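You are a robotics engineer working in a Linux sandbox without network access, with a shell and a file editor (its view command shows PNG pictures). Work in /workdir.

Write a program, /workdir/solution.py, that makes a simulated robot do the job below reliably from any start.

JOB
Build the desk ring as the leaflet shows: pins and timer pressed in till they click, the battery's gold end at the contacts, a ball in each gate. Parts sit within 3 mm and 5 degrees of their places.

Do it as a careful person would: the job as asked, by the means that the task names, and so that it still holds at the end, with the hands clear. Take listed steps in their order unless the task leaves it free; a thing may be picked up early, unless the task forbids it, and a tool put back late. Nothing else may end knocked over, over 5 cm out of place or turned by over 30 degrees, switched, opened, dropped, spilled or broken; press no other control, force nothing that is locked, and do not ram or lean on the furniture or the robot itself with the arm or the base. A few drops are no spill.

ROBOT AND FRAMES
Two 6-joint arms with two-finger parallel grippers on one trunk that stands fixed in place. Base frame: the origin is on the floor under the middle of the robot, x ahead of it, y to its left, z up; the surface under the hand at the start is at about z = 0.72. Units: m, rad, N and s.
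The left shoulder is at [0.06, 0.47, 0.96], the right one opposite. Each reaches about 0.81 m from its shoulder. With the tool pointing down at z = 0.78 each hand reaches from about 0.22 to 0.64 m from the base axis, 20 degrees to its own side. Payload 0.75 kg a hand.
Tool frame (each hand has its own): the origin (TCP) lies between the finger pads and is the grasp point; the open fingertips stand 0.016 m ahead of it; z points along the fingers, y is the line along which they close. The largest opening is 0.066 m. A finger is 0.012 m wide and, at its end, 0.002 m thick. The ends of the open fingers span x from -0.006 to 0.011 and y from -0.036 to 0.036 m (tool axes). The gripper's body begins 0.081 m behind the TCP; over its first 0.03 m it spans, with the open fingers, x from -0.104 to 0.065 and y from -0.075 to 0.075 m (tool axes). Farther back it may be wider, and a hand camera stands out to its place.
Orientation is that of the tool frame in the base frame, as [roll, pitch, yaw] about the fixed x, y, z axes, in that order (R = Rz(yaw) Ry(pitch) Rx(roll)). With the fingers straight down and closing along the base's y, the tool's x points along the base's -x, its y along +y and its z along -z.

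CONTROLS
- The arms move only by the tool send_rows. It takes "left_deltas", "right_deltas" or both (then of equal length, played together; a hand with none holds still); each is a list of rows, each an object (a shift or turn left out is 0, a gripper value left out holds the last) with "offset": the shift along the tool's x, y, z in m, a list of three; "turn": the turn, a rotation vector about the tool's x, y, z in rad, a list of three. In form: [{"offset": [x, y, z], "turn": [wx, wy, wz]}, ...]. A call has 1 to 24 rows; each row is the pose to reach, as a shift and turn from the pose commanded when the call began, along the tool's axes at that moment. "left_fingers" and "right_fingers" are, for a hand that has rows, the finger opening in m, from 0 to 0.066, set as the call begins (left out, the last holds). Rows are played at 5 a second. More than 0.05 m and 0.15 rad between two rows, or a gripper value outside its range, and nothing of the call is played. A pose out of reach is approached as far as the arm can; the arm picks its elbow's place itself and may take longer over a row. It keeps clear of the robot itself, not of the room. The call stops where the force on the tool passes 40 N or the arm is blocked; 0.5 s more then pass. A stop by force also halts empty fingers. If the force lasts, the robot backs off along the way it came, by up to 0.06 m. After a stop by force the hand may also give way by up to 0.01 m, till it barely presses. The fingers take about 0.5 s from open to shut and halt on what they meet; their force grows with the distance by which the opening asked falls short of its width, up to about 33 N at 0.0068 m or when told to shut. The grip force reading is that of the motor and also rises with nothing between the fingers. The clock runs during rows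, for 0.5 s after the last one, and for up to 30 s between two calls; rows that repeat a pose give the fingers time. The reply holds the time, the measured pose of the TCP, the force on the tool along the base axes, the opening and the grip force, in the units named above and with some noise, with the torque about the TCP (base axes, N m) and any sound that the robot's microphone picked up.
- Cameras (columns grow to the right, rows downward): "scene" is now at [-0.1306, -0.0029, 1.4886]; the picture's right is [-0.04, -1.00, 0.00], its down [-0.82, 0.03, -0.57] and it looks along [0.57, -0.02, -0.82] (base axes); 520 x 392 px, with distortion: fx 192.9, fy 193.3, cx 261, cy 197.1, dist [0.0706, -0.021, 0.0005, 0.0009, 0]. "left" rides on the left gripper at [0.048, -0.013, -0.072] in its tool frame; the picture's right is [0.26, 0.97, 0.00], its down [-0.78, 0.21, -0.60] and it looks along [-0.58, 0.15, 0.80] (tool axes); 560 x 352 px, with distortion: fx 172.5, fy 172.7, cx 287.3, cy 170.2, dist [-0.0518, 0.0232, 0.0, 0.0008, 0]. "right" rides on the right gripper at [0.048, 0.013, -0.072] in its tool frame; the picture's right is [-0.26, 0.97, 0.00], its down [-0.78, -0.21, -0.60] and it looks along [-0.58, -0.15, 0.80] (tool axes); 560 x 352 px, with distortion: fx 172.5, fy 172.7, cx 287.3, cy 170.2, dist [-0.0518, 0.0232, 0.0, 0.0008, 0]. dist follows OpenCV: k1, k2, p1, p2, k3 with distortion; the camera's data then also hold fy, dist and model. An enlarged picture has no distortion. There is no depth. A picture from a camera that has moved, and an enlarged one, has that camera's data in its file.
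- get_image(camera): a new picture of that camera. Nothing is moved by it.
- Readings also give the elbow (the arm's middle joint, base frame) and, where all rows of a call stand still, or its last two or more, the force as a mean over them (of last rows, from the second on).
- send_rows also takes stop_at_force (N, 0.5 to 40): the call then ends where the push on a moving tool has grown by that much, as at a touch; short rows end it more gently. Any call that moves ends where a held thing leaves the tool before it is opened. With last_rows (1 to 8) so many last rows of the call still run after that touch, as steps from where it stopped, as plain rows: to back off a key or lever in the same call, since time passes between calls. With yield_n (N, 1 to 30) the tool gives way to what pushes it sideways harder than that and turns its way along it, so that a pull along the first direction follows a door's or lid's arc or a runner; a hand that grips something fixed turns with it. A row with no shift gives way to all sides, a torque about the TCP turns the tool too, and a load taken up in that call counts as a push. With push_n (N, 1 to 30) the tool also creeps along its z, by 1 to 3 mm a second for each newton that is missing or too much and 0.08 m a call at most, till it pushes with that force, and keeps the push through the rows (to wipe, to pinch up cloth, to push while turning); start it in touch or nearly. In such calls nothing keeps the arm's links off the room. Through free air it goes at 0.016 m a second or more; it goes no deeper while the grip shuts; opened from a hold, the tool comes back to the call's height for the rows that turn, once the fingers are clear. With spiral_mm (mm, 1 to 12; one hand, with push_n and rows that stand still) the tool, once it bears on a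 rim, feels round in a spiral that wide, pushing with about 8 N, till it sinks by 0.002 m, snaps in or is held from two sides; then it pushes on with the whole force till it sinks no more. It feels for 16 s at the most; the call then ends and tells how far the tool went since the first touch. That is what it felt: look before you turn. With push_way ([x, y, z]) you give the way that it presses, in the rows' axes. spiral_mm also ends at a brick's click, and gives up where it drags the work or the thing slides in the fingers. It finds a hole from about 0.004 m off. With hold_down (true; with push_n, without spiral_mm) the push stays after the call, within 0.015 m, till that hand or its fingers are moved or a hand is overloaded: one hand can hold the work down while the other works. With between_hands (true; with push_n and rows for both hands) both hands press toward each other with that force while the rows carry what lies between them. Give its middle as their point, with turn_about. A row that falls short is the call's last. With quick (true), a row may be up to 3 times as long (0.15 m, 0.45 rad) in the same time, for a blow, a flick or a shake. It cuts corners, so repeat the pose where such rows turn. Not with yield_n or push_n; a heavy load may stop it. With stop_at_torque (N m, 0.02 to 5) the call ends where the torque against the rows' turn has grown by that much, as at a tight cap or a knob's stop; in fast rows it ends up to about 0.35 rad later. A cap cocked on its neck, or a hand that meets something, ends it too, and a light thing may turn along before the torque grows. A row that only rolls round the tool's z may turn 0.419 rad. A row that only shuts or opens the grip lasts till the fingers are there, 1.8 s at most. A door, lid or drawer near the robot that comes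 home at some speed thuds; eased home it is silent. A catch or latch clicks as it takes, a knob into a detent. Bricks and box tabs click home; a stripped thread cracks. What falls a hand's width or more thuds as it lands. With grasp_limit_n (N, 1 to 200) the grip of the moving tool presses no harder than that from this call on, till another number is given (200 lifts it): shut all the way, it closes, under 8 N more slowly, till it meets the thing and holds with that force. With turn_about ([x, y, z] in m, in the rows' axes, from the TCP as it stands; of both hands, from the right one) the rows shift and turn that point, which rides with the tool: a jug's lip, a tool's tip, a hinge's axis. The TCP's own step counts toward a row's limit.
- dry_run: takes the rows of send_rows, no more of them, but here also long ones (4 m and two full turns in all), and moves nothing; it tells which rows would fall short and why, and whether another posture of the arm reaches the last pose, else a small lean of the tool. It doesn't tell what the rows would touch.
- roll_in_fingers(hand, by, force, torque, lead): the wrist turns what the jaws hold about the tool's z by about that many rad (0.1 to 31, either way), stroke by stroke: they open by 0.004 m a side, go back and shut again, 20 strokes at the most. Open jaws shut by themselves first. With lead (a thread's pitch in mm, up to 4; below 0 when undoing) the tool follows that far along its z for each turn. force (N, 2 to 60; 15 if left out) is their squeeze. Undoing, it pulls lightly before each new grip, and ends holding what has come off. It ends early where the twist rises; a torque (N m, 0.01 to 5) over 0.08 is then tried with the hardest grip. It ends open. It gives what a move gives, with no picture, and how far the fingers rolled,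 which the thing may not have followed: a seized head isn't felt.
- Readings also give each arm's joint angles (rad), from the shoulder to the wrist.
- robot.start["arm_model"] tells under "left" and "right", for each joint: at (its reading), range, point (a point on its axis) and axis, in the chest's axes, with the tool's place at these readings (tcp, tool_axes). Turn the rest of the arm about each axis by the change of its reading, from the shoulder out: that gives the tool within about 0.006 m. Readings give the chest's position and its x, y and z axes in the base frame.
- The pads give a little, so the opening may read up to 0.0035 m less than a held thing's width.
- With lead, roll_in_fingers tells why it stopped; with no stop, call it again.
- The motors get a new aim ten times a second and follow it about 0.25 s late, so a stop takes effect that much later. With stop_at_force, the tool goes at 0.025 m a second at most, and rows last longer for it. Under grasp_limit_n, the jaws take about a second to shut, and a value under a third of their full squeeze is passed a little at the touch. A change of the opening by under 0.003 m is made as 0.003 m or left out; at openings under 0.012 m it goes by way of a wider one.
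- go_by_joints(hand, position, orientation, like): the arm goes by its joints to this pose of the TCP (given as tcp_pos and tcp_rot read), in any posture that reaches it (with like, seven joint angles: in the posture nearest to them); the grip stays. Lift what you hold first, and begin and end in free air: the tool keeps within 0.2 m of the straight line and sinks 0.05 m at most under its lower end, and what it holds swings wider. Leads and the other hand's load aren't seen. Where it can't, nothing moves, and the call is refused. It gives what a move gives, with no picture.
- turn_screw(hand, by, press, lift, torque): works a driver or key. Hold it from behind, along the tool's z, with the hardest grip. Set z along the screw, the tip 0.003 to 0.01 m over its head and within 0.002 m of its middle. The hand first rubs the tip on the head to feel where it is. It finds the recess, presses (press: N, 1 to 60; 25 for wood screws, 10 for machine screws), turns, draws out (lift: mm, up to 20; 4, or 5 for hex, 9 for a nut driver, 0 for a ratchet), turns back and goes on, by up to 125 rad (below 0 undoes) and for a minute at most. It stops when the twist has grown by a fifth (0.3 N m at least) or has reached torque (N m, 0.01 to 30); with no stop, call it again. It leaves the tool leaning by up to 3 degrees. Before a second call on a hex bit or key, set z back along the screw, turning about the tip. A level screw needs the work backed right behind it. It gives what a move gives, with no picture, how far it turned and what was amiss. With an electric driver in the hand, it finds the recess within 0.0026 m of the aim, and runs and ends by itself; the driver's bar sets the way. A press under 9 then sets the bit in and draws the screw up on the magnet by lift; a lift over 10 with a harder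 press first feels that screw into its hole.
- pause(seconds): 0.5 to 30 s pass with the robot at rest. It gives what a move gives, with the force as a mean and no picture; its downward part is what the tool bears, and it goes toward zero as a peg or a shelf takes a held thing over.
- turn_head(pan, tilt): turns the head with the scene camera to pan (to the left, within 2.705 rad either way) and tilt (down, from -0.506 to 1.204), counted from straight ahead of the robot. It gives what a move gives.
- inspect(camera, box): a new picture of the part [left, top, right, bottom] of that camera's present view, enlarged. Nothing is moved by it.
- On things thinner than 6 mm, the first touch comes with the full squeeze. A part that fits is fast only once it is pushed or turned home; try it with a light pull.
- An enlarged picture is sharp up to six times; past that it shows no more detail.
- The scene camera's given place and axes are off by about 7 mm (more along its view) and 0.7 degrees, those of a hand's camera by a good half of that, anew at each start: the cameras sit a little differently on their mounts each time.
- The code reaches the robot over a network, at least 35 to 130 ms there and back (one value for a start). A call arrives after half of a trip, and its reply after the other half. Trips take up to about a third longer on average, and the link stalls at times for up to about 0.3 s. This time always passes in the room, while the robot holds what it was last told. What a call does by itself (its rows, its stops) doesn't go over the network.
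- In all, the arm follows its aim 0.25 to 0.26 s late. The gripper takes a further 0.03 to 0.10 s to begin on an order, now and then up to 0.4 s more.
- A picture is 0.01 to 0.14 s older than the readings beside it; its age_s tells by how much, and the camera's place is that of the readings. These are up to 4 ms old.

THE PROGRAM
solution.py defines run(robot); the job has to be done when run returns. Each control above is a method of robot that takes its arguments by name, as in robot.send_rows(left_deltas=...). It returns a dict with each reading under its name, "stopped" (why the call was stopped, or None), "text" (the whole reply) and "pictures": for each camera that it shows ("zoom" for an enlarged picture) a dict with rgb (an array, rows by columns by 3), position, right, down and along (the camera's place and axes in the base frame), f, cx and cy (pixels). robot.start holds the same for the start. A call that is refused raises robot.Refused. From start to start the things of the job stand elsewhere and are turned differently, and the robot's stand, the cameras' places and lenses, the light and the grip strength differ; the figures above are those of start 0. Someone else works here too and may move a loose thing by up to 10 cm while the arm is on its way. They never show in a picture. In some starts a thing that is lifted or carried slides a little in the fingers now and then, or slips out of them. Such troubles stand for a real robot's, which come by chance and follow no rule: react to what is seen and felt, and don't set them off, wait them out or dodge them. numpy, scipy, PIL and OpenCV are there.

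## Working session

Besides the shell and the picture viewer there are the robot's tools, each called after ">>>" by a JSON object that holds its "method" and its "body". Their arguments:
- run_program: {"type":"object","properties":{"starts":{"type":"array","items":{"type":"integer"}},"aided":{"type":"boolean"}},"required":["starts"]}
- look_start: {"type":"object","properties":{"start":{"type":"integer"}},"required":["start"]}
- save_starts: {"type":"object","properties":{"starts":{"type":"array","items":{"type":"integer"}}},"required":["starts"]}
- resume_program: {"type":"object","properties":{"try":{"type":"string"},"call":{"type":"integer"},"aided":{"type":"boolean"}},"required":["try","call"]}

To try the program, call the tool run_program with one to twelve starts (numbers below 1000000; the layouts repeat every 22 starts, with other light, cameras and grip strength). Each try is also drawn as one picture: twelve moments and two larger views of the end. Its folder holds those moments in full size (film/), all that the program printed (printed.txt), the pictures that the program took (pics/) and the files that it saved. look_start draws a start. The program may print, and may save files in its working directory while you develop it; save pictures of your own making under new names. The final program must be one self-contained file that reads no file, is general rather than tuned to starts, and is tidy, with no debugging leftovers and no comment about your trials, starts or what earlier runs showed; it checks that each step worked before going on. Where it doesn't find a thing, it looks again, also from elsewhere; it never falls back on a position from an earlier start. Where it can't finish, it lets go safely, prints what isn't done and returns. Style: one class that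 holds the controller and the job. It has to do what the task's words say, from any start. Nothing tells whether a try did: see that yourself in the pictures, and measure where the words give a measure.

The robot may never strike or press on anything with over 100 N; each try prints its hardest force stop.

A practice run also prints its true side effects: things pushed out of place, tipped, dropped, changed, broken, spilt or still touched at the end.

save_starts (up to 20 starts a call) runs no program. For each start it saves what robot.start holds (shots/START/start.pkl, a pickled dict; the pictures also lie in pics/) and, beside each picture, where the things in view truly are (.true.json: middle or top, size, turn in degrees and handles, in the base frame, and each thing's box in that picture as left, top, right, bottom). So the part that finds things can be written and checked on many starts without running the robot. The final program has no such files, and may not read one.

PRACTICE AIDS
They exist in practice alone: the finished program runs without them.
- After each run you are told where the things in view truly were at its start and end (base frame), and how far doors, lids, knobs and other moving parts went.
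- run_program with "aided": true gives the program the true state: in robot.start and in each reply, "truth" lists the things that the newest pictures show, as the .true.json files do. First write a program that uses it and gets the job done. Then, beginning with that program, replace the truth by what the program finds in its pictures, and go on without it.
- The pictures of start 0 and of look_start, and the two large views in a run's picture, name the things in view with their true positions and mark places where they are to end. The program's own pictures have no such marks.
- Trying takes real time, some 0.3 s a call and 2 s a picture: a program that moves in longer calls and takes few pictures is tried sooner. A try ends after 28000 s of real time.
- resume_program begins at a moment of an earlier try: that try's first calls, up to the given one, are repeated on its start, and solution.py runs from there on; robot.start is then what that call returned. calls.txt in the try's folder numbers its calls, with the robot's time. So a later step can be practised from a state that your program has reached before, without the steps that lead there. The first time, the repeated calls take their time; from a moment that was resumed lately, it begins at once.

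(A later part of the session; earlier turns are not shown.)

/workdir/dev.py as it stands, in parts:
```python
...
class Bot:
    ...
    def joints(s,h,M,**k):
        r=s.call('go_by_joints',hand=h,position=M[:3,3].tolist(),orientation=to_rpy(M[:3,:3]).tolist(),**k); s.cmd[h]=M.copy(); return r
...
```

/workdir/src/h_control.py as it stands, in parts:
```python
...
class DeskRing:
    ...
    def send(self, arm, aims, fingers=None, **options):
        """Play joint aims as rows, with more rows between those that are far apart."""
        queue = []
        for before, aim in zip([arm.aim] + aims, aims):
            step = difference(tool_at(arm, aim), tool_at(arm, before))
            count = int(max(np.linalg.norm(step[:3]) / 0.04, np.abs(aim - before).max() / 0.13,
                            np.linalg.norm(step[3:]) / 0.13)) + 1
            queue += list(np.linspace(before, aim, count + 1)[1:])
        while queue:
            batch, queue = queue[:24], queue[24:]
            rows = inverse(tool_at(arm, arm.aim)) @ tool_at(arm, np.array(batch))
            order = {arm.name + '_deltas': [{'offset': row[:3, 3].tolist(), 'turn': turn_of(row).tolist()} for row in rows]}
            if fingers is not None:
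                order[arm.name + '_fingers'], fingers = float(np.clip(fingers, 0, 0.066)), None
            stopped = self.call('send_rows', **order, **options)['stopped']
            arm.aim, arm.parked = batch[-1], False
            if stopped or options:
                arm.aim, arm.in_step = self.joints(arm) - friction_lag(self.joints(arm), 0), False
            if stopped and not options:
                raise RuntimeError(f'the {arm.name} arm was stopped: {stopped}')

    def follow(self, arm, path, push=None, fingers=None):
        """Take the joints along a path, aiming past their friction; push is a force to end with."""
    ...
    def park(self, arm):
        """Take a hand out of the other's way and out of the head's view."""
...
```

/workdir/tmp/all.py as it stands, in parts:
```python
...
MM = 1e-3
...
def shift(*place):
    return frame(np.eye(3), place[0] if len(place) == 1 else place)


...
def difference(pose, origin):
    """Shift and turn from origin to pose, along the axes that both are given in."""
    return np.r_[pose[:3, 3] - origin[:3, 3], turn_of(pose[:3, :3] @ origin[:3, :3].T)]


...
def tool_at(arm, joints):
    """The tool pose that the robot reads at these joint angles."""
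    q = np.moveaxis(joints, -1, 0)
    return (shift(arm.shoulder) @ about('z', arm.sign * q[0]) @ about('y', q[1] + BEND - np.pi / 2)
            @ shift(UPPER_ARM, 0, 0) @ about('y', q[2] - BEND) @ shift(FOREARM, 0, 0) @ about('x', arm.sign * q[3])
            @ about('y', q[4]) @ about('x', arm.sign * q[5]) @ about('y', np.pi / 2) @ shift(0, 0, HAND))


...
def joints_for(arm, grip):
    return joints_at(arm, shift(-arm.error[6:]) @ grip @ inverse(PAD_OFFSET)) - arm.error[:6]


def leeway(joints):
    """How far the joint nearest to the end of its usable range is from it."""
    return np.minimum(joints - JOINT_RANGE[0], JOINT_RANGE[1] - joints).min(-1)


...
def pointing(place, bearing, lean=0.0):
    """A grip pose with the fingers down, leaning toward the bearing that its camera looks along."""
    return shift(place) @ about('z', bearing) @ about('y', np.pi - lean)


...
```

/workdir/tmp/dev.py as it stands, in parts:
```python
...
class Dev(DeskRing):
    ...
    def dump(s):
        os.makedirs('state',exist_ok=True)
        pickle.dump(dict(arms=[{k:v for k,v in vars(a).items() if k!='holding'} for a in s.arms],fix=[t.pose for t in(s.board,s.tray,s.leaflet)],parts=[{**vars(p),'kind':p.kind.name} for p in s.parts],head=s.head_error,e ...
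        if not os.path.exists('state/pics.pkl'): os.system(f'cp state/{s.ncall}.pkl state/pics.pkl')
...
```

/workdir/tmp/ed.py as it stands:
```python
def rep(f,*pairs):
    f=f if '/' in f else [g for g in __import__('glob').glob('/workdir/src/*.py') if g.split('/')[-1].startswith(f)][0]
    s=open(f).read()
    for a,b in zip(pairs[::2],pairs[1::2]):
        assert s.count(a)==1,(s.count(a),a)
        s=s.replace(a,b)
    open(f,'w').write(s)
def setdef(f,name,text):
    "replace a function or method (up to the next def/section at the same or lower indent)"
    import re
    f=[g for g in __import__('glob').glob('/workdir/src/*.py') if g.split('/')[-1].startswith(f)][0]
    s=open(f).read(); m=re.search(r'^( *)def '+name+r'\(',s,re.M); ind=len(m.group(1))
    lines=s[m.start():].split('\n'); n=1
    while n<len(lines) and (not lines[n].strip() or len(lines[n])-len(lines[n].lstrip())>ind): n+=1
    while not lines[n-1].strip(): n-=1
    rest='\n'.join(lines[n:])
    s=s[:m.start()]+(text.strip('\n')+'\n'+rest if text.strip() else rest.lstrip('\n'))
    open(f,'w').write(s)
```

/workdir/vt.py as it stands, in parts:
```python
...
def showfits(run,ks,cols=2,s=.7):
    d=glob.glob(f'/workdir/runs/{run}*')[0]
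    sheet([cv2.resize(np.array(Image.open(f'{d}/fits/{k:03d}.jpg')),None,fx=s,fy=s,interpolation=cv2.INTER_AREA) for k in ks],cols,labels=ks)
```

>>> {"method": "run_program", "body": {"starts": [5,0,15], "aided": true}}

```text
start 5: the program ran to its end; ended at 674 s after 363 calls; force stops 0; side effects: none; picture: runs/017_start5/film.png
truly, at the start (base frame, m): ring board middle [0.514, -0.065, 0.732], turned -92.0 degrees; coil block middle [0.579, -0.264, 0.743], turned -179.0 degrees; gate block middle [0.547, -0.341, 0.735], turned -105.0 degrees; coil block middle [0.702, -0.414, 0.743], turned -122.0 degrees; gate block middle [0.502, -0.461, 0.735], turned -177.0 degrees; grey ring curve middle [0.432, 0.198, 0.734], turned 166.0 degrees; green ring curve middle [0.44, 0.399, 0.734], turned 23.0 degrees; grey ring curve middle [0.591, 0.15, 0.734], turned -63.0 degrees; green ring curve middle [0.577, 0.376, 0.734], turned 95.0 degrees; runner ball middle [0.34, -0.184, 0.728], turned -8.0 degrees; runner ball middle [0.325, -0.305, 0.728], turned 25.0 degrees; battery pack middle [0.446, 0.28, 0.729], turned 0.0 degrees; ring pin middle [0.421, -0.244, 0.74], turned -89.0 degrees; ring pin middle [0.422, -0.292, 0.74], turned -89.0 degrees; ring pin middle [0.422, -0.34, 0.74], turned -89.0 degrees; ring pin middle [0.423, -0.388, 0.74], turned -89.0 degrees
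truly, at the end (base frame, m): ring board middle [0.408, -0.038, 0.732], turned -91.0 degrees; coil block middle [0.505, -0.041, 0.757], turned -91.0 degrees; gate block middle [0.41, 0.059, 0.749], turned 178.0 degrees; coil block middle [0.311, -0.035, 0.757], turned 89.0 degrees; gate block middle [0.406, -0.135, 0.749], turned 179.0 degrees; grey ring curve middle [0.487, -0.121, 0.748], turned -136.0 degrees; green ring curve middle [0.326, -0.117, 0.748], turned 134.0 degrees; grey ring curve middle [0.33, 0.045, 0.748], turned 43.0 degrees; green ring curve middle [0.49, 0.04, 0.748], turned -47.0 degrees; runner ball middle [0.34, -0.184, 0.728], turned -8.0 degrees; runner ball middle [0.325, -0.305, 0.728], turned 25.0 degrees; battery pack middle [0.446, 0.28, 0.729], turned 0.0 degrees; ring pin middle [0.509, 0.058, 0.749], turned 76.0 degrees; ring pin middle [0.506, -0.141, 0.748], turned 137.0 degrees; lap timer middle [0.327, -0.371, 0.736], turned 118.0 degrees; pin holder middle [0.396, -0.334, 0.73], turned -90.0 degrees
267 a pin is not where it was
293 the board is not where it was
317 a pin is not where it was
333 a pin is not where it was
348 a pin is not where it was
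363 a pin is not where it was
calls 363 cpu 122 MB 545 undone ['pin', 'timer', 'battery', 'ball']

start 0: the program ran to its end; ended at 328 s after 166 calls; force stops 0; side effects: none; picture: runs/017_start0/film.png
truly, at the start (base frame, m): ring board middle [0.513, -0.058, 0.732], turned -88.0 degrees; coil block middle [0.663, -0.323, 0.743], turned -24.0 degrees; gate block middle [0.507, -0.302, 0.735], turned -94.0 degrees; coil block middle [0.492, -0.413, 0.743], turned -90.0 degrees; gate block middle [0.652, -0.475, 0.735], turned 59.0 degrees; grey ring curve middle [0.354, 0.29, 0.734], turned 103.0 degrees; green ring curve middle [0.479, 0.17, 0.734], turned -97.0 degrees; grey ring curve middle [0.705, 0.232, 0.734], turned 6.0 degrees; green ring curve middle [0.541, 0.366, 0.734], turned 66.0 degrees; runner ball middle [0.332, -0.289, 0.728], turned 8.0 degrees; battery pack middle [0.576, 0.151, 0.729], turned -41.0 degrees; ring pin middle [0.416, -0.233, 0.74], turned -89.0 degrees; ring pin middle [0.581, -0.296, 0.728], turned -145.0 degrees; ring pin middle [0.418, -0.329, 0.74], turned -89.0 degrees; ring pin middle [0.419, -0.377, 0.74], turned -89.0 degrees; lap timer middle [0.344, -0.482, 0.731], turned 28.0 degrees
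truly, at the end (base frame, m): ring board middle [0.403, -0.069, 0.732], turned -89.0 degrees; coil block middle [0.306, -0.071, 0.757], turned -89.0 degrees; gate block middle [0.402, 0.028, 0.749], turned -179.0 degrees; coil block middle [0.5, -0.067, 0.757], turned 91.0 degrees; gate block middle [0.404, -0.166, 0.749], turned -179.0 degrees; grey ring curve middle [0.322, 0.009, 0.748], turned 46.0 degrees; green ring curve middle [0.479, 0.17, 0.734], turned -97.0 degrees; grey ring curve middle [0.358, 0.12, 0.734], turned -105.0 degrees; green ring curve middle [0.541, 0.366, 0.734], turned 66.0 degrees; runner ball middle [0.308, -0.24, 0.728], turned 101.0 degrees; runner ball middle [0.332, -0.289, 0.728], turned 8.0 degrees; battery pack middle [0.576, 0.151, 0.729], turned -41.0 degrees; ring pin middle [0.416, -0.233, 0.74], turned -89.0 degrees; ring pin middle [0.418, -0.329, 0.74], turned -89.0 degrees; ring pin middle [0.419, -0.377, 0.74], turned -89.0 degrees; lap timer middle [0.344, -0.482, 0.731], turned 28.0 degrees
^^^^^^^^^^
  File "/workdir/runs/017_start0/all.py", line 1038, in send
    stopped = self.call('send_rows', **order, **options)['stopped']
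              ~~~~~~~~~^^^^^^^^^^^^^^^^^^^^^^^^^^^^^^^^^
  File "<string>", line 38, in call
  File "/workdir/runs/017_start0/all.py", line 998, in call
    reply = getattr(self.robot, control)(**arguments)
           ~~~~~~~~~~~~^^
Refused: row 13 steps farther than a row can; nothing moved

calls 165 cpu 43 MB 502 undone ['grey curve', 'green curve', 'pin', 'timer', 'battery', 'ball']

start 15: the program ran to its end; ended at 566 s after 323 calls; force stops 0; side effects: none; picture: runs/017_start15/film.png
truly, at the start (base frame, m): ring board middle [0.454, -0.036, 0.732], turned -88.0 degrees; coil block middle [0.541, -0.345, 0.743], turned -89.0 degrees; gate block middle [0.547, -0.23, 0.735], turned -155.0 degrees; coil block middle [0.656, -0.307, 0.743], turned -46.0 degrees; gate block middle [0.455, -0.389, 0.735], turned 20.0 degrees; grey ring curve middle [0.326, 0.237, 0.734], turned 94.0 degrees; green ring curve middle [0.446, 0.191, 0.734], turned -94.0 degrees; grey ring curve middle [0.554, 0.175, 0.734], turned 85.0 degrees; green ring curve middle [0.547, 0.382, 0.734], turned 53.0 degrees; runner ball middle [0.311, -0.41, 0.748], turned 115.0 degrees; battery pack middle [0.358, 0.397, 0.729], turned -25.0 degrees; ring pin middle [0.358, -0.28, 0.74], turned -88.0 degrees; ring pin middle [0.36, -0.328, 0.74], turned -88.0 degrees; ring pin middle [0.361, -0.376, 0.74], turned -88.0 degrees; ring pin middle [0.363, -0.424, 0.74], turned -88.0 degrees; lap timer middle [0.312, -0.518, 0.731], turned 76.0 degrees
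truly, at the end (base frame, m): ring board middle [0.363, -0.037, 0.732], turned -90.0 degrees; coil block middle [0.46, -0.038, 0.757], turned 88.0 degrees; gate block middle [0.364, 0.06, 0.749], turned -180.0 degrees; coil block middle [0.266, -0.036, 0.757], turned 89.0 degrees; gate block middle [0.363, -0.134, 0.748], turned 1.0 degrees; grey ring curve middle [0.283, 0.044, 0.748], turned 44.0 degrees; green ring curve middle [0.445, 0.043, 0.748], turned -45.0 degrees; grey ring curve middle [0.443, -0.118, 0.748], turned -135.0 degrees; green ring curve middle [0.281, -0.118, 0.748], turned 134.0 degrees; runner ball middle [0.261, -0.215, 0.728], turned 70.0 degrees; runner ball middle [0.312, -0.41, 0.748], turned 114.0 degrees; battery pack middle [0.358, 0.397, 0.729], turned -25.0 degrees; ring pin middle [0.36, -0.28, 0.74], turned -89.0 degrees; ring pin middle [0.362, -0.376, 0.74], turned -89.0 degrees; ring pin middle [0.363, -0.424, 0.74], turned -89.0 degrees; lap timer middle [0.312, -0.518, 0.731], turned 76.0 degrees
48 the fingers did not close on what they were to take
277 a pin is not where it was
290 no hand can get a pin to its place
301 no hand can get a pin to its place
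312 no hand can get a pin to its place
323 no hand can get a pin to its place
calls 323 cpu 70 MB 557 undone ['pin', 'timer', 'battery', 'ball']
```

```bash
cd /workdir; for d in 016_start5 017_start5 017_start0 017_start15; do echo $d $(stat -c %y runs/$d/all.py | cut -c12-19) $(stat -c %y runs/$d/log.txt | cut -c12-19) $(ls -tr runs/$d/state | awk 'NR%5==0' | while read f; do echo -n "${f%.pkl}@$(stat -c %y runs/$d/state/$f | cut -c12-19) "; done); done; du -sh runs; df -h /workdir | tail -1; awk '/LEG pin/{p=1} p' runs/017_start5/log.txt | cut -c1-260 | head -70
```

```text
016_start5 23:29:06 23:43:25 86@23:33:16 173@23:36:51 267@23:42:51
017_start5 23:47:57 00:08:16 92@23:52:59 182@23:57:32 305@00:04:55
017_start0 23:47:57 23:57:21 89@23:52:37
017_start15 23:47:58 00:05:41 93@23:52:27 187@23:57:11 301@00:05:11
835M	runs
/dev/vda        252G  2.5G   79G   3% /
[243 67s] LEG pin right cost 4.3 from [ 422.2 -344.7  722.7] tilt 37 w 15.6 hold [-7.3  0.  38. ] to [509.9  56.1 732.1]
[246 67s]   travel left [ 300.  600. 1030.] [ 2.4  1.  -4.6][-0.5  0.9 -0. ]
[248 67s]   travel right [ 425.7 -338.3  820.7] [-2.6 -1.7 -2.7][0.2 0.3 0.2]
[250 67s]   fit#56 part pin q0.74 n55 [-3.6  1.4  1. ][-0.1  0.7  3.7]
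[250 67s]   fit#57 neighbours tray q0.70 n342 [-5.1  1.2  0.3][ 0.5  0.6 -0.4]
[250 67s]   fit#58 neighbours pin q0.84 n32 [-3.8  0.4  0.3][0.2 0.1 0.1]
[250 68s]   fit#59 neighbours pin q0.86 n64 [-4.7 -0.  -0.5][-0.   0.   0.4]
[251 68s]   line settle [-1.6 -0.8 -2.1][ 0.1  0.1 -0.1] F [-3.2 -1.9  0.8] w29.7 
[252 68s]   line settle [ 0.8 -0.4 -0.9][ 0.2  0.2 -0.1] F [-4.3 -2.1  1.6] w29.7 
[253 68s]   line settle [2.5 1.  2.3][ 0.5 -0.6  0. ] F [ 1.2 -0.1  2. ] w29.7 
[255 68s]   line take [-0.1 -0.5  0.1][ 0.2  0.2 -0.1] F [-0.2  0.3 -1.9] w14.5 
[257 68s]   travel right [504.6  51.  830.1] [-1.  -1.6 -4.3][ 0.   0.5 -0.3]
[259 68s]   fit#60 hold pin q0.70 n69 [ 3.3  2.1 -2.4][-2.3  1.1  0.1]
[259 68s]   fit#61 fixture board q0.52 n485 [ 2.4  1.4 -0.8][ 0.  -0.1 -1.2]
[260 68s]   line settle [-1.1 -1.9 -2.5][ 0.1  0.2 -0.2] F [1.8 2.6 2.4] w14.5 
[261 68s]   line settle [-2.4 -2.2 -2.3][-0.5  0.4  0.3] F [-4.4 -3.8  2.4] w14.5 
[262 68s]   line settle [-2.4 -1.7 -3.5][-0.4  0.5  0.1] F [-1.9 -2.   3.8] w14.5 
[263 68s]   line insert [-2.  -0.  -0.3][-0.1  0.  -0.2] F [-1.6 -0.8  4.7] w14.5 None
[265 68s]   line let_go [ -3.9  -6.1 -15.4][-1.3  1.3  0. ] F [-1.9 -0.4 -2.2] w29.4 
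[267 68s]   fit#62 part pin q0.34 n43 [0.2 2.  0.1][-0.1 -0.1  0.3]
[267 68s] TROUBLE a pin is not where it was
[268 68s]   travel right [ 300. -600. 1030.] [ 0.6 -2.5 -8.9][ 0.4  0.9 -0.1]
[279 77s] SURVEY edge 0.291 board [410.6 -41.8] -92 missing ['pin'] [('batt', 435, 273, 738), ('time', 335, -377, 725), ('pin', 420, -249, 723), ('pin', 421, -297, 723), ('pin', 418, -393, 723), ('ball', 325, -311, 728), ('ball', 339, -190, 728)]
[279 82s] LEG pin right cost 4.5 from [ 418.4 -392.7  722.7] tilt 37 w 15.6 hold [-7.3  0.  38. ] to [514.3  55.5 732.1]
[281 82s]   travel right [ 421.9 -386.3  820.7] [-1.  -2.2 -2.3][0.1 0.1 0.3]
[283 82s]   fit#63 part pin q0.77 n55 [-1.   0.9  0.8][-0.1  0.7  9.2]
[283 82s]   fit#64 neighbours tray q0.74 n246 [-1.3 -0.5  0.6][ 0.4  0.5 -0.1]
[284 82s]   line settle [-0.2 -2.1 -1.9][0.1 0.3 0.2] F [-3.3 -1.5  0.7] w29.4 
[285 82s]   line settle [ 0.5 -2.1  0.4][-0.2 -0.4 -0.7] F [-1.9 -1.8  1.3] w29.4 
[286 82s]   line settle [-0.5 -1.5 -0.8][ 0.1  0.4 -0.1] F [-2.2 -1.8  1.6] w29.4 
[288 82s]   line take [ 0.3 -0.9 -2.4][ 0.   0.3 -0.2] F [ 0.7  0.8 -2.2] w14.5 
[291 82s]   travel right [509.   50.5 830.1] [ 0.1 -0.6  4.2][ 0.2  0.2 -0.2]
[293 82s]   fit#65 hold pin q0.74 n70 [-0.1 -0.2  0.4][-1.4  1.7  0. ]
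[293 83s]   fit#66 fixture board q0.44 n401 [-2.2 -2.4 -0.1][ 0.  -0.1  0.5]
[293 83s] TROUBLE the board is not where it was
[294 83s]   travel right [ 300. -600. 1030.] [ 1.2  0.7 -4. ][0.3 0.8 0.1]
[305 95s] SURVEY edge 0.291 board [410.6 -41.8] -92 missing [] [('batt', 435, 273, 738), ('time', 335, -377, 725), ('ball', 325, -311, 728), ('ball', 339, -190, 728), ('pin', 420, -249, 723), ('pin', 420, -297, 723), ('pin', 480, -26, 721)]
[306 95s]   travel right [ 511.4 -152.5  829.4] [ 0.5 -1.4 -0.2][-0.2  0.2  0.1]
[308 95s]   fit#67 hold pin q0.65 n70 [-0.2  0.4 -0.1][-0.7 -0.2  0. ]
[308 96s]   fit#68 fixture board q0.68 n764 [-4.2 -0.8  0.1][ 0.3 -0.4  0.7]
[309 96s]   line settle [-0.5 -1.  -2.2][-0.5  0.2  0.3] F [-0.9 -0.9  1.3] w14.5 
[310 96s]   line settle [ 1.  -1.1  0.2][-0.1 -0.5  0.1] F [-6.  -1.9  1.3] w14.5 
[311 96s]   line settle [ 0.2 -0.2 -1.1][-0.1 -0.4  0.2] F [-4.3 -2.   0.6] w14.5 
[312 96s]   line insert [ 0.  -0.5  4.4][-0.   0.1  0.2] F [-9.5 -4.8  7.6] w14.5 None
[313 96s]   !! send_rows stopped in row 2 (right hand): it sank and bears again, or is held from two sides; the commanded pose is now the measured one the right tool went since the first touch: [0.0, -0.0006, -0.0057] / stopped in row 2 (right hand): it sank a
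[315 96s]   line let_go [ 0.6  0.2 -4.5][-0.2  0.4 -0.3] F [ 0.8  0.8 -1.8] w29.4 
[317 96s]   fit#69 part pin q0.29 n55 [-0.8  2.8  0.2][-0.1  0.1 -0.9]
[317 96s] TROUBLE a pin is not where it was
[319 96s]   travel right [ 300. -600. 1030.] [ 0.9 -0.5 -5. ][ 0.5  1.  -0. ]
[330 100s] SURVEY edge 0.291 board [406.4 -42.5] -91 missing [] [('batt', 435, 273, 738), ('time', 335, -377, 725), ('ball', 325, -311, 728), ('ball', 339, -190, 728), ('pin', 420, -249, 723), ('pin', 420, -297, 723), ('pin', 511, -147, 723), ('pin', 516, 53, 
[330 105s] LEG pin right cost 4.4 from [ 511.4 -147.   722.7] tilt 38 w 15.6 hold [-7.3  0.  38. ] to [509.   56.  732.1]
[331 105s]   travel right [ 513.2 -154.1  820.7] [-2.1  0.5 -2.7][-0.3  0.1  0.1]
[333 105s]   fit#70 part pin q0.29 n42 [-6.4  5.4  0.1][-0.1  0.1 -1. ]
[333 105s] TROUBLE a pin is not where it was
[334 105s]   travel right [ 300. -600. 1030.] [ 0.5 -2.2 -1.1][0.5 0.7 0.2]
[345 108s] SURVEY edge 0.291 board [406.4 -42.5] -91 missing [] [('batt', 435, 273, 738), ('time', 335, -377, 725), ('ball', 325, -311, 728), ('ball', 339, -190, 728), ('pin', 420, -249, 723), ('pin', 420, -297, 723), ('pin', 516, 53, 717), ('pin', 511, -147, 
[345 113s] LEG pin right cost 4.4 from [ 511.4 -147.   722.7] tilt 38 w 15.6 hold [-7.3  0.  38. ] to [509.   56.  732.1]
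[346 113s]   travel right [ 513.3 -154.1  820.7] [-0.6  0.9 -1.5][-0.2  0.1  0.1]
[348 114s]   fit#71 part pin q0.32 n42 [-6.8  7.5  0.2][-0.  -0.  -0.2]
[348 114s] TROUBLE a pin is not where it was
[349 114s]   travel right [ 300. -600. 1030.] [-1.  -0.4 -6.1][0.2 0.7 0.1]
[360 117s] SURVEY edge 0.291 board [406.4 -42.5] -91 missing [] [('batt', 435, 273, 738), ('time', 335, -377, 725), ('ball', 325, -311, 728), ('ball', 339, -190, 728), ('pin', 420, -249, 723), ('pin', 420, -297, 723), ('pin', 516, 53, 717), ('pin', 511, -147, 
[360 122s] LEG pin right cost 4.4 from [ 511.4 -147.   722.7] tilt 38 w 15.6 hold [-7.3  0.  38. ] to [509.   56.  732.1]
[361 122s]   travel right [ 513.2 -154.1  820.7] [-1.3 -1.7 -4.2][-0.   0.1 -0. ]
[363 122s]   fit#72 part pin q0.37 n37 [-7.   8.   0.1][-0.1  0.  -0.7]
[363 122s] TROUBLE a pin is not where it was
```

```bash
cd /workdir; python - <<'EOF'
exec(open('/workdir/vt.py').read())
showfits('017_start5',[56,60,61,62,66,69,70,68])
EOF
```

```text
(no output)
```

View /workdir/tmp/m.png

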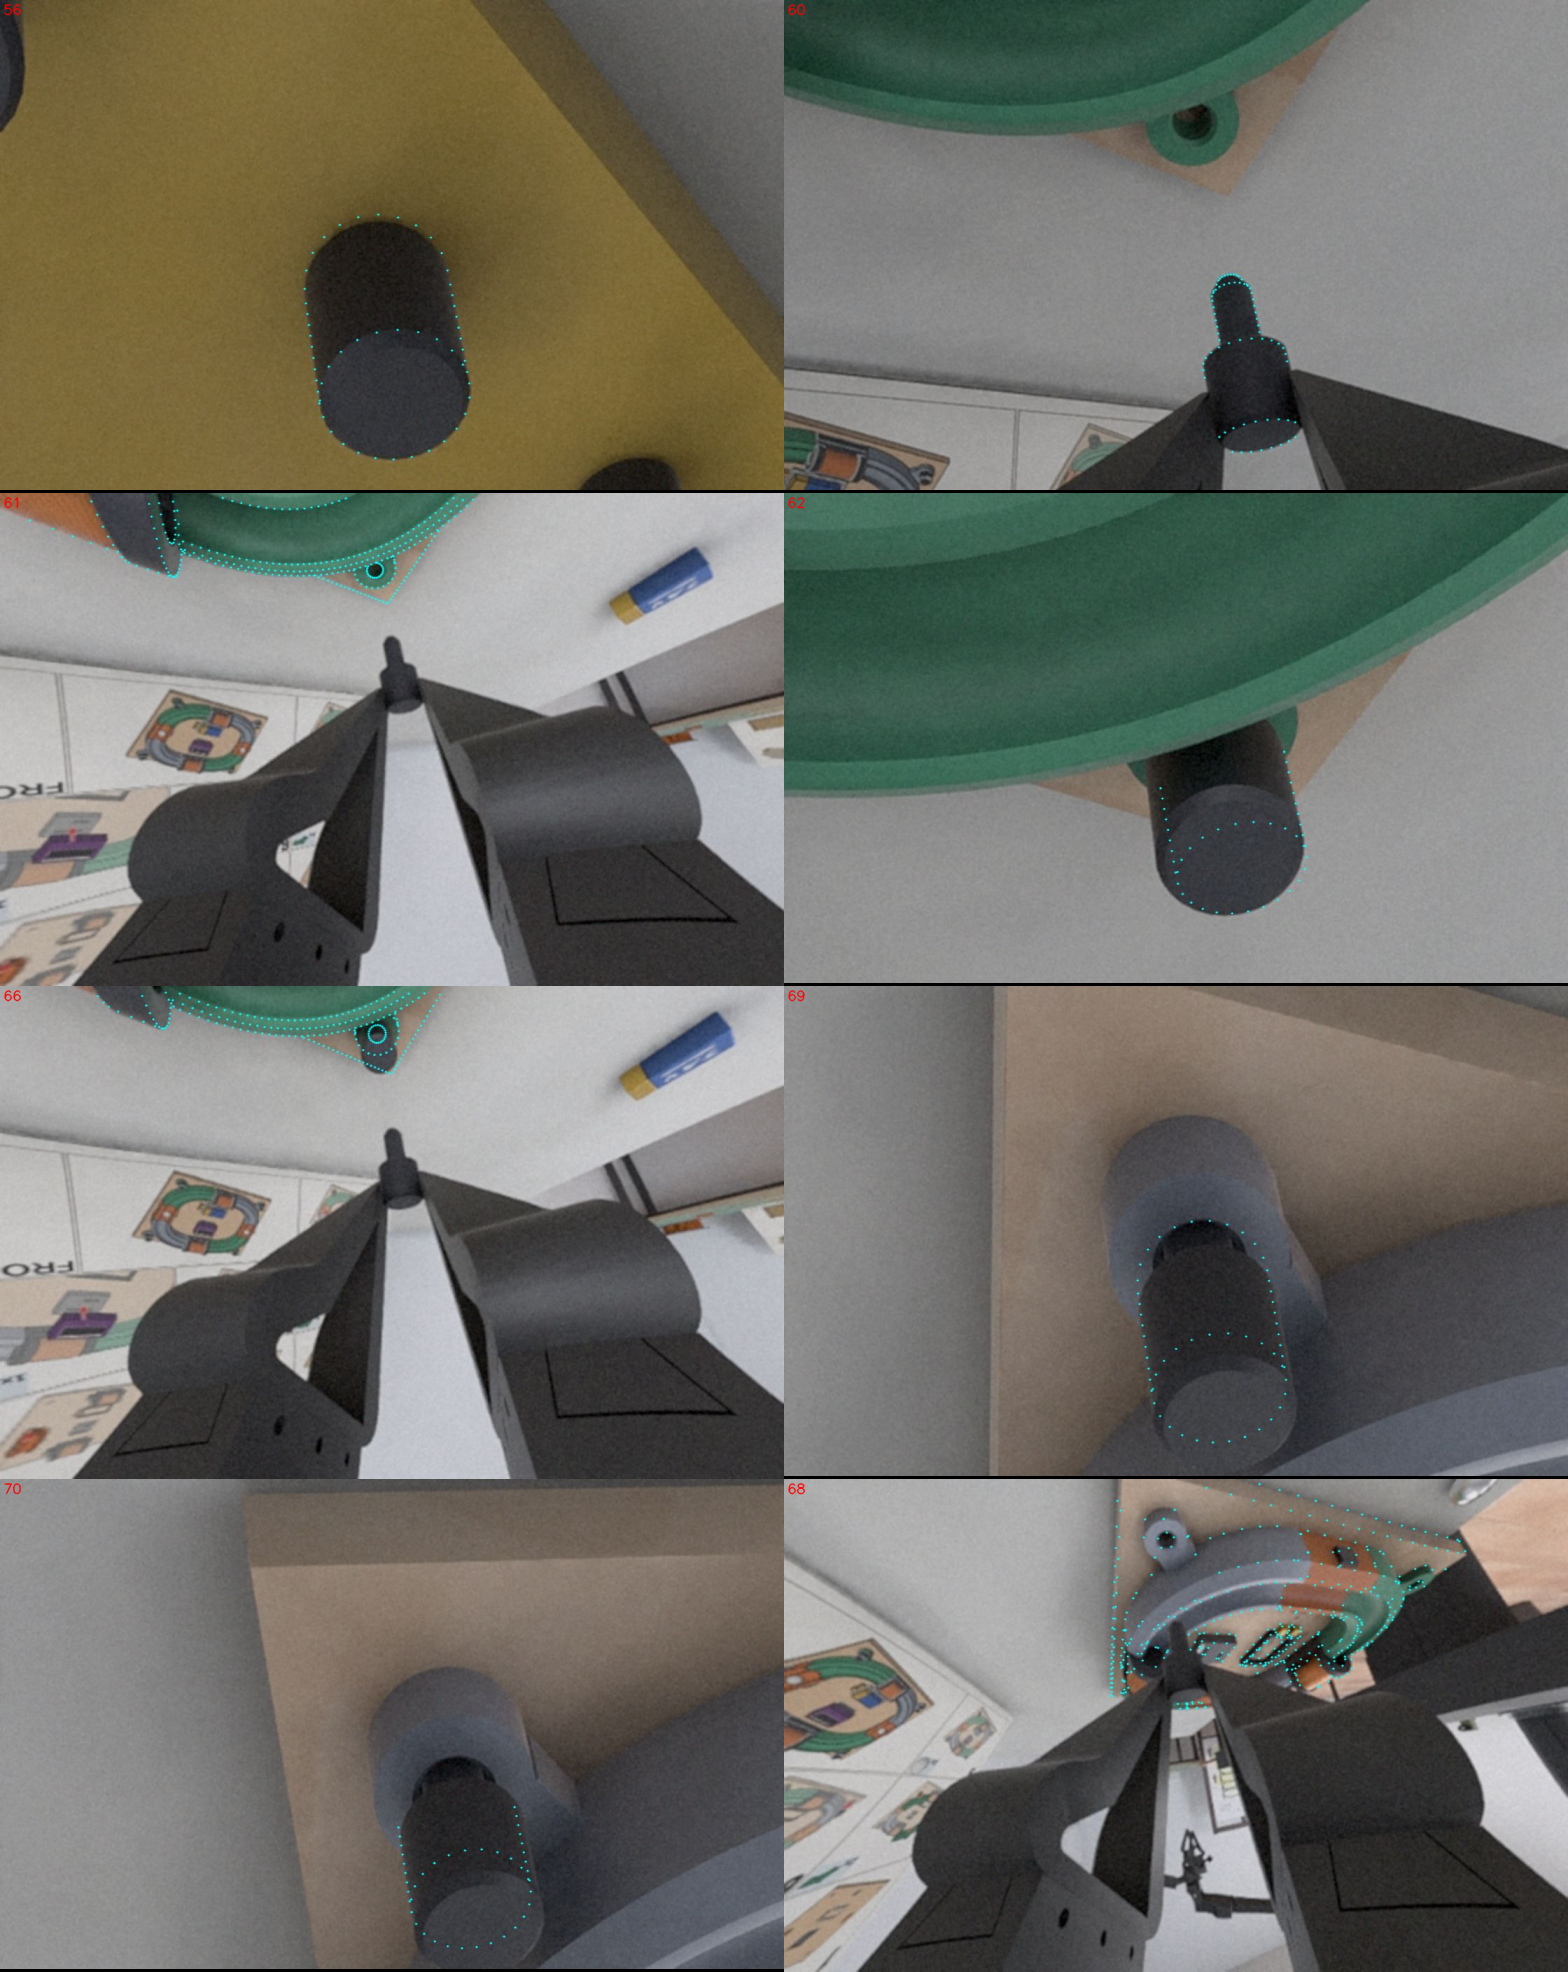

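```bash
cd /workdir; grep -B9 -A3 'did not close' runs/017_start15/log.txt | cut -c1-220; awk '/LEG pin/{p=1} p' runs/017_start15/log.txt | cut -c1-300 | head -22; grep -h 'line insert\|!!\|PUT' runs/017_start*/log.txt | cut -c1-130 | grep -v 'seat None'| awk '{$1="";$2="";print}' | head -60
```

```text
[36 32s]   travel left [374.6  72.6 874. ] [ 0.1  0.2 -3.6][0.4 0.4 0.2]
[37 32s] arm left [-19.   -2.   -1.1  30.5 -22.5  -2.3 -10.2   5.5   1. ]
[39 32s]   travel left [ 300.  600. 1030.] [ 2.   0.9 -3.8][-0.3  0.8 -0.3]
[41 32s]   travel right [420.8 -28.8 814. ] [-0.8 -0.9 -0.7][0.  0.  0.1]
[42 32s]   fit#1 fixture board q0.73 n450 [ 0.1 -0.5 -0.1][0.1 0.3 0.1]
[43 32s]   line settle [-0.6  0.  -1.3][-0.1  0.2  0.1] F [-1.4 -1.7  2.5] w49.1 
[44 32s]   line settle [ 0.1  0.3 -1.3][-0.  -0.1  0.1] F [-3.9 -3.7  0.8] w49.1 
[45 32s]   line settle [1.4 2.2 4.9][ 0.6 -0.5 -0.2] F [-1.4 -1.1  2. ] w49.1 
[48 32s]   line let_go [ 0.5  0.8 -0.2][ 0.  -0.1  0.1] F [-0.6 -0.4 -2.4] w49.1 
[48 32s] TROUBLE the fingers did not close on what they were to take
[50 32s]   travel right [ 300. -600. 1030.] [ 1.   0.2 -5.1][ 0.4  1.  -0.2]
[61 34s] SURVEY edge 0.244 board [454.8 -27.9] -87 missing [] [('gree', 441, 201, 720), ('gree', 552, 387, 720), ('coil', 656, -298, 720), ('coil', 542, -337, 720), ('gate', 547, -222, 720), ('gate', 455, -380, 720), ('b
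[63 35s]   travel right [420.9 -29.4 814. ] [0.1 2.7 0.7][ 0.2 -0.3  0.2]
[252 59s] LEG pin right cost 2.9 from [ 360.  -319.3  722.7] tilt 30 w 15.6 hold [-6.   0.  38.9] to [466.7  70.3 732.1]
[255 59s]   travel left [ 300.  600. 1030.] [-0.3  0.  -7.2][-0.5  1.  -0. ]
[257 59s]   travel right [ 361.6 -313.5  821.6] [ 2.1  1.1 -0.8][ 0.5  0.1 -0.4]
[259 59s]   fit#52 part pin q0.76 n47 [-1.8  0.4  0.3][-0.2  0.4  1.6]
[259 59s]   fit#53 neighbours tray q0.61 n388 [-2.5 -0.4 -0.4][ 0.2  0.6 -0.1]
[259 59s]   fit#54 neighbours pin q0.88 n33 [-1.7 -0.3  0.1][0.  0.1 0. ]
[259 59s]   fit#55 neighbours pin q0.87 n43 [-1.8  0.6 -0.3][ 0.  -0.   0.1]
[260 59s]   line settle [ 0.7  1.5 -0.7][ 0.3  0.3 -0.4] F [-2.7 -1.5  1.2] w29.3 
[261 59s]   line settle [4.7 2.4 2.3][ 0.5 -0.6  0.1] F [-1.2 -0.7  1.9] w29.3 
[262 59s]   line settle [4.4 2.6 1.5][ 0.5 -0.7 -0.4] F [-0.6 -0.6  1.3] w29.3 
[264 59s]   line take [ 3.4  1.  -0.4][ 0.  -0.7 -0.4] F [ 0.   0.3 -2.6] w14.4 
[266 59s]   travel right [462.4  66.1 831. ] [ 1.3 -0.  -1.3][ 0.   0.5 -0.6]
[268 60s]   fit#56 hold pin q0.69 n62 [ 4.3  3.7 -2.8][-0.3 -0.1  0. ]
[268 60s]   fit#57 fixture board q0.50 n501 [-0.7  0.7  0.8][ 0.1 -0.1 -0.2]
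[269 60s]   line settle [ 1.6 -0.6 -0.9][ 0.   0.5 -0.3] F [-0.2  0.1  1.1] w14.4 
[270 60s]   line settle [3.5 1.2 2.3][ 0.8 -0.1 -0.6] F [-1.9 -3.3  0.8] w14.4 
[271 60s]   line settle [3.  0.1 3.6][ 0.3  0.1 -0.3] F [-2.4 -2.7  1.2] w14.4 
[272 60s]   line insert [3.1 2.6 7.7][ 0.8 -0.3  0.1] F [ 0.1 -0.6  4. ] w14.4 None
[273 60s]   !! send_rows stopped in row 2 (right hand): it sank and bears again, or is held from two sides; the commanded pose is now the measured one the right tool went since the first touch: [0.003, 0.0018, -0.0175] / stopped in row 2 (right hand): it sank and bears again, or is held from two sid
[275 60s]   line let_go [ 0.3  0.1 -0.3][-0.3  0.1 -0. ] F [ 0.  -0.8 -1.9] w29.6 
[277 60s]   fit#58 part pin q0.29 n50 [3.7 2.1 0.2][-0.2  0.1  0.6]
[277 60s] TROUBLE a pin is not where it was
  line insert [-1. -0.8 -0. ][-0.2 0.2 0. ] F [-1.4 -1.3 11.9] w35.5 [-0. -0. -5.]
  PUT coil block seat 0 [-0.4 -0.3 -0.2][-0.2 0.3 0.2]
  line insert [1.2 4.1 6.8][ 0.8 -0.6 0.2] F [-1.3 -1.3 15. ] w35.5 [-0. -0. -5.]
  !! send_rows stopped in row 2 (right hand): it sank and bears again, or is held from two sides; the commanded pose is n
  PUT coil block seat 1 [-0.3 -0.2 -0.7][-0.8 -0. 0.2]
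  line insert [-0.1 -0. 0.2][ 0.1 -0.1 0.2] F [ 0.9 0.2 15.4] w52.8 [-0. -0. -5.]
  PUT gate block seat 0 [ 0.4 -0. 0.4][0. 0.2 1.6]
  line insert [1.2 0.9 6.2][ 0.1 -0.3 0.1] F [-6.6 -7.5 18. ] w40.6 [-0. -0. -5.]
  !! send_rows None the right tool went since the first touch: [0.0024, -0.0082, -0.0003]
  PUT gate block seat 1 [-0.4 -0.2 0.5][-0.3 -0. 0. ]
  line insert [-0.3 -0.2 6.1][-0.2 -0. -0.1] F [-5.2 10.5 16.1] w36.2 [-0. -0. -5.]
  !! send_rows stopped in row 2 (left hand): it sank and bears again, or is held from two sides; the commanded pose is n
  PUT grey curve seat 1 [ 0.7 -0.6 0.2][-0.1 0.2 -0.6]
  line insert [1.3 1.2 6.2][ 0.3 -0.1 0.1] F [-8.2 -7.5 11.3] w35.5 [-0. -0. -5.]
  !! send_rows stopped in row 2 (right hand): it sank and bears again, or is held from two sides; the commanded pose is n
  PUT coil block seat 0 [ 0.4 0.3 -0.2][-0.2 0.5 0.2]
  line insert [ 0.4 0.5 -0.3][0.1 0. 0. ] F [ 0.5 -1.3 6.8] w53.4 [-0. -0. -5.]
  PUT coil block seat 1 [ 0.4 0.3 -0.6][ 0.7 -0.8 0.4]
  line insert [ 0.7 0.9 -0.3][ 0.1 -0. 0. ] F [ 0.6 -0.9 15.1] w53.0 [-0. -0. -5.]
  PUT gate block seat 0 [ 0.1 -0.3 0.5][-0.1 0.2 0.7]
  line insert [ 0.2 -0.5 -0.5][ 0.2 -0.1 -0. ] F [-1.1 0.3 8.7] w41.0 [-0. -0. -5.]
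  PUT gate block seat 1 [-0.4 -0.4 0.3][-0. 0.2 -0. ]
  line insert [-0. 0.3 5.8][-0.2 -0.2 -0. ] F [-2.6 6.2 19. ] w36.3 [-0. -0. -5.]
  !! send_rows stopped in row 2 (left hand): it sank and bears again, or is held from two sides; the commanded pose is n
  PUT grey curve seat 1 [-1.1 1.1 0.7][ 0.4 0.1 -0.2]
  line insert [4.4 0.6 8.3][ 0.8 -0.4 -0.5] F [-7. -7.6 19.6] w35.5 [-0. -0. -5.]
  !! send_rows stopped in row 2 (right hand): it sank and bears again, or is held from two sides; the commanded pose is
  PUT grey curve seat 0 [0.3 0.4 0.3][0.2 0.2 0.6]
  line insert [-1.5 1.3 0.4][0. 0.5 0.2] F [-1.2 1.7 11.9] w36.3 [-0. -0. -5.]
  PUT green curve seat 0 [-0.6 0.9 0.3][0. 0.1 0.1]
  line insert [-1.1 -4.9 8.4][-1.2 -0.1 -0.2] F [-0.1 -0.8 14.1] w35.1 [-0. -0. -5.]
  !! send_rows stopped in row 2 (left hand): it sank and bears again, or is held from two sides; the commanded pose is n
  PUT green curve seat 1 [-1.2 -0.3 -0.7][-0.1 -0.1 -0.7]
  line insert [3.1 2.6 7.7][ 0.8 -0.3 0.1] F [ 0.1 -0.6 4. ] w14.4 None
  !! send_rows stopped in row 2 (right hand): it sank and bears again, or is held from two sides; the commanded pose is
  line insert [-0.4 -0.1 -0.5][ 0.3 -0. 0. ] F [-2.9 -1.7 12.3] w35.6 [-0. -0. -5.]
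  PUT coil block seat 0 [-0.2 -0.1 -0.1][0.3 0.2 0.2]
  line insert [ 0.2 -0.5 -0.4][ 0.3 -0.1 0.4] F [-4.1 -6. 7.9] w53.5 [-0. -0. -5.]
  PUT coil block seat 1 [-0.1 -0.3 -0.1][ 0. -0.1 -0.8]
  line insert [0.3 0.2 0.2][ 0. 0. -0.1] F [ 1.5 0.3 17.9] w40.9 [-0. -0. -5.]
  PUT gate block seat 1 [-0.2 0.3 0.4][-0.3 0.2 -0.1]
  line insert [-0.2 0.9 -0.1][0.1 0.1 0. ] F [-0.7 1.2 10.5] w40.9 [-0. -0. -5.]
  PUT gate block seat 0 [-0.4 0.4 0.5][-0.1 0. -0.1]
  line insert [-0.4 0.1 0.2][ 0. -0.1 0. ] F [-0.8 -2.2 14.1] w35.6 [-0. -0. -5.]
  PUT grey curve seat 0 [-0.7 -0.2 0.4][ 0.1 -0.1 -0.1]
  line insert [ 0.7 -0.7 -0.1][-0. -0.1 0. ] F [-0.5 -1.2 15.8] w35.3 [-0. -0. -5.]
  PUT grey curve seat 1 [ 0.5 -0.7 -0.3][-0.4 -0.3 -0. ]
  line insert [ 3. -0.8 8.7][-0.5 -0.7 0.4] F [ 0.8 1.7 17.8] w35.3 [-0. -0. -5.]
  !! send_rows stopped in row 2 (left hand): it sank and bears again, or is held from two sides; the commanded pose is n
  PUT green curve seat 0 [ 1.3 -0.4 0.4][-0. -0.2 -0.7]
  line insert [ 0.8 -0.7 -1.1][-0.1 -0. 0.2] F [-1.6 0. 12.6] w36.3 [-0. -0. -5.]
  PUT green curve seat 1 [ 0.5 -0.4 0.3][-0.4 -0.2 0.2]
  line insert [-2. -0. -0.3][-0.1 0. -0.2] F [-1.6 -0.8 4.7] w14.5 None
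  line insert [ 0. -0.5 4.4][-0. 0.1 0.2] F [-9.5 -4.8 7.6] w14.5 None
  !! send_rows stopped in row 2 (right hand): it sank and bears again, or is held from two sides; the commanded pose is
```

```bash
cd /workdir; python - <<'EOF'
exec(open('tmp/ed.py').read())
rep('h',"""            step = difference(tool_at(arm, aim), tool_at(arm, before))
            count = int(max(np.linalg.norm(step[:3]) / 0.04, np.abs(aim - before).max() / 0.13,
                            np.linalg.norm(step[3:]) / 0.13)) + 1
""","""            tools = tool_at(arm, np.linspace(before, aim, 7))
            steps = np.linalg.norm([difference(*pair).reshape(2, 3) for pair in zip(tools, tools[1:])], axis=2).max(0)
            count = int(max(*6 * steps / (0.045, 0.14), np.abs(aim - before).max() / 0.14)) + 1
""","""        reply = getattr(self.robot, control)(**arguments)
""","""        try:
            reply = getattr(self.robot, control)(**arguments)
        except self.robot.Refused as refusal:
            raise RuntimeError(f'{control} was refused: {refusal}') from refusal
""")
EOF
cat > solution.py <<'EOF'
exec(open('/workdir/tmp/dev.py').read())
def run(robot):
    j=Dev(robot); rng=np.random.default_rng(int(abs(robot.start['right_tcp_pos'][0])*1e4)); R=[]
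    for a in j.arms: j.park(a)
    a=j.arms[0]
    for n in range(36):
        while True:
            r,b=rng.uniform(.35,.66),rng.uniform(0,1.0); G=pointing([.06+r*np.cos(b),-.47+r*np.sin(b),.80],b+rng.uniform(-1.5,1.5),rng.uniform(0,.6))
            if leeway(joints_for(a,G))>0 and leeway(joints_for(a,shift(0,0,.06)@G))>0 and G[0,3]<.62: break
        j.follow(a,[joints_for(a,shift(*rng.normal(0,.002,2),.06)@G)])
        hs=[[50,40,30,19,8],[50,40,30,22,16,11.5,8],[50,40,30,22,17,14,12,10,8]][n%3]; h2=[[4,0],[6,4,2,0]][n//3%2]
        rec=dict(v=(n%3,n//3%2),q0=j.joints(a))
        for k,H in enumerate((hs,h2)):
            P=[joints_for(a,shift(0,0,h*MM)@G) for h in H]; j.follow(a,P); rec[k]=(P[-1],a.aim,j.joints(a))
        R.append(rec)
    pickle.dump(R,open('R.pkl','wb'))
EOF
```

```text
(no output)
```

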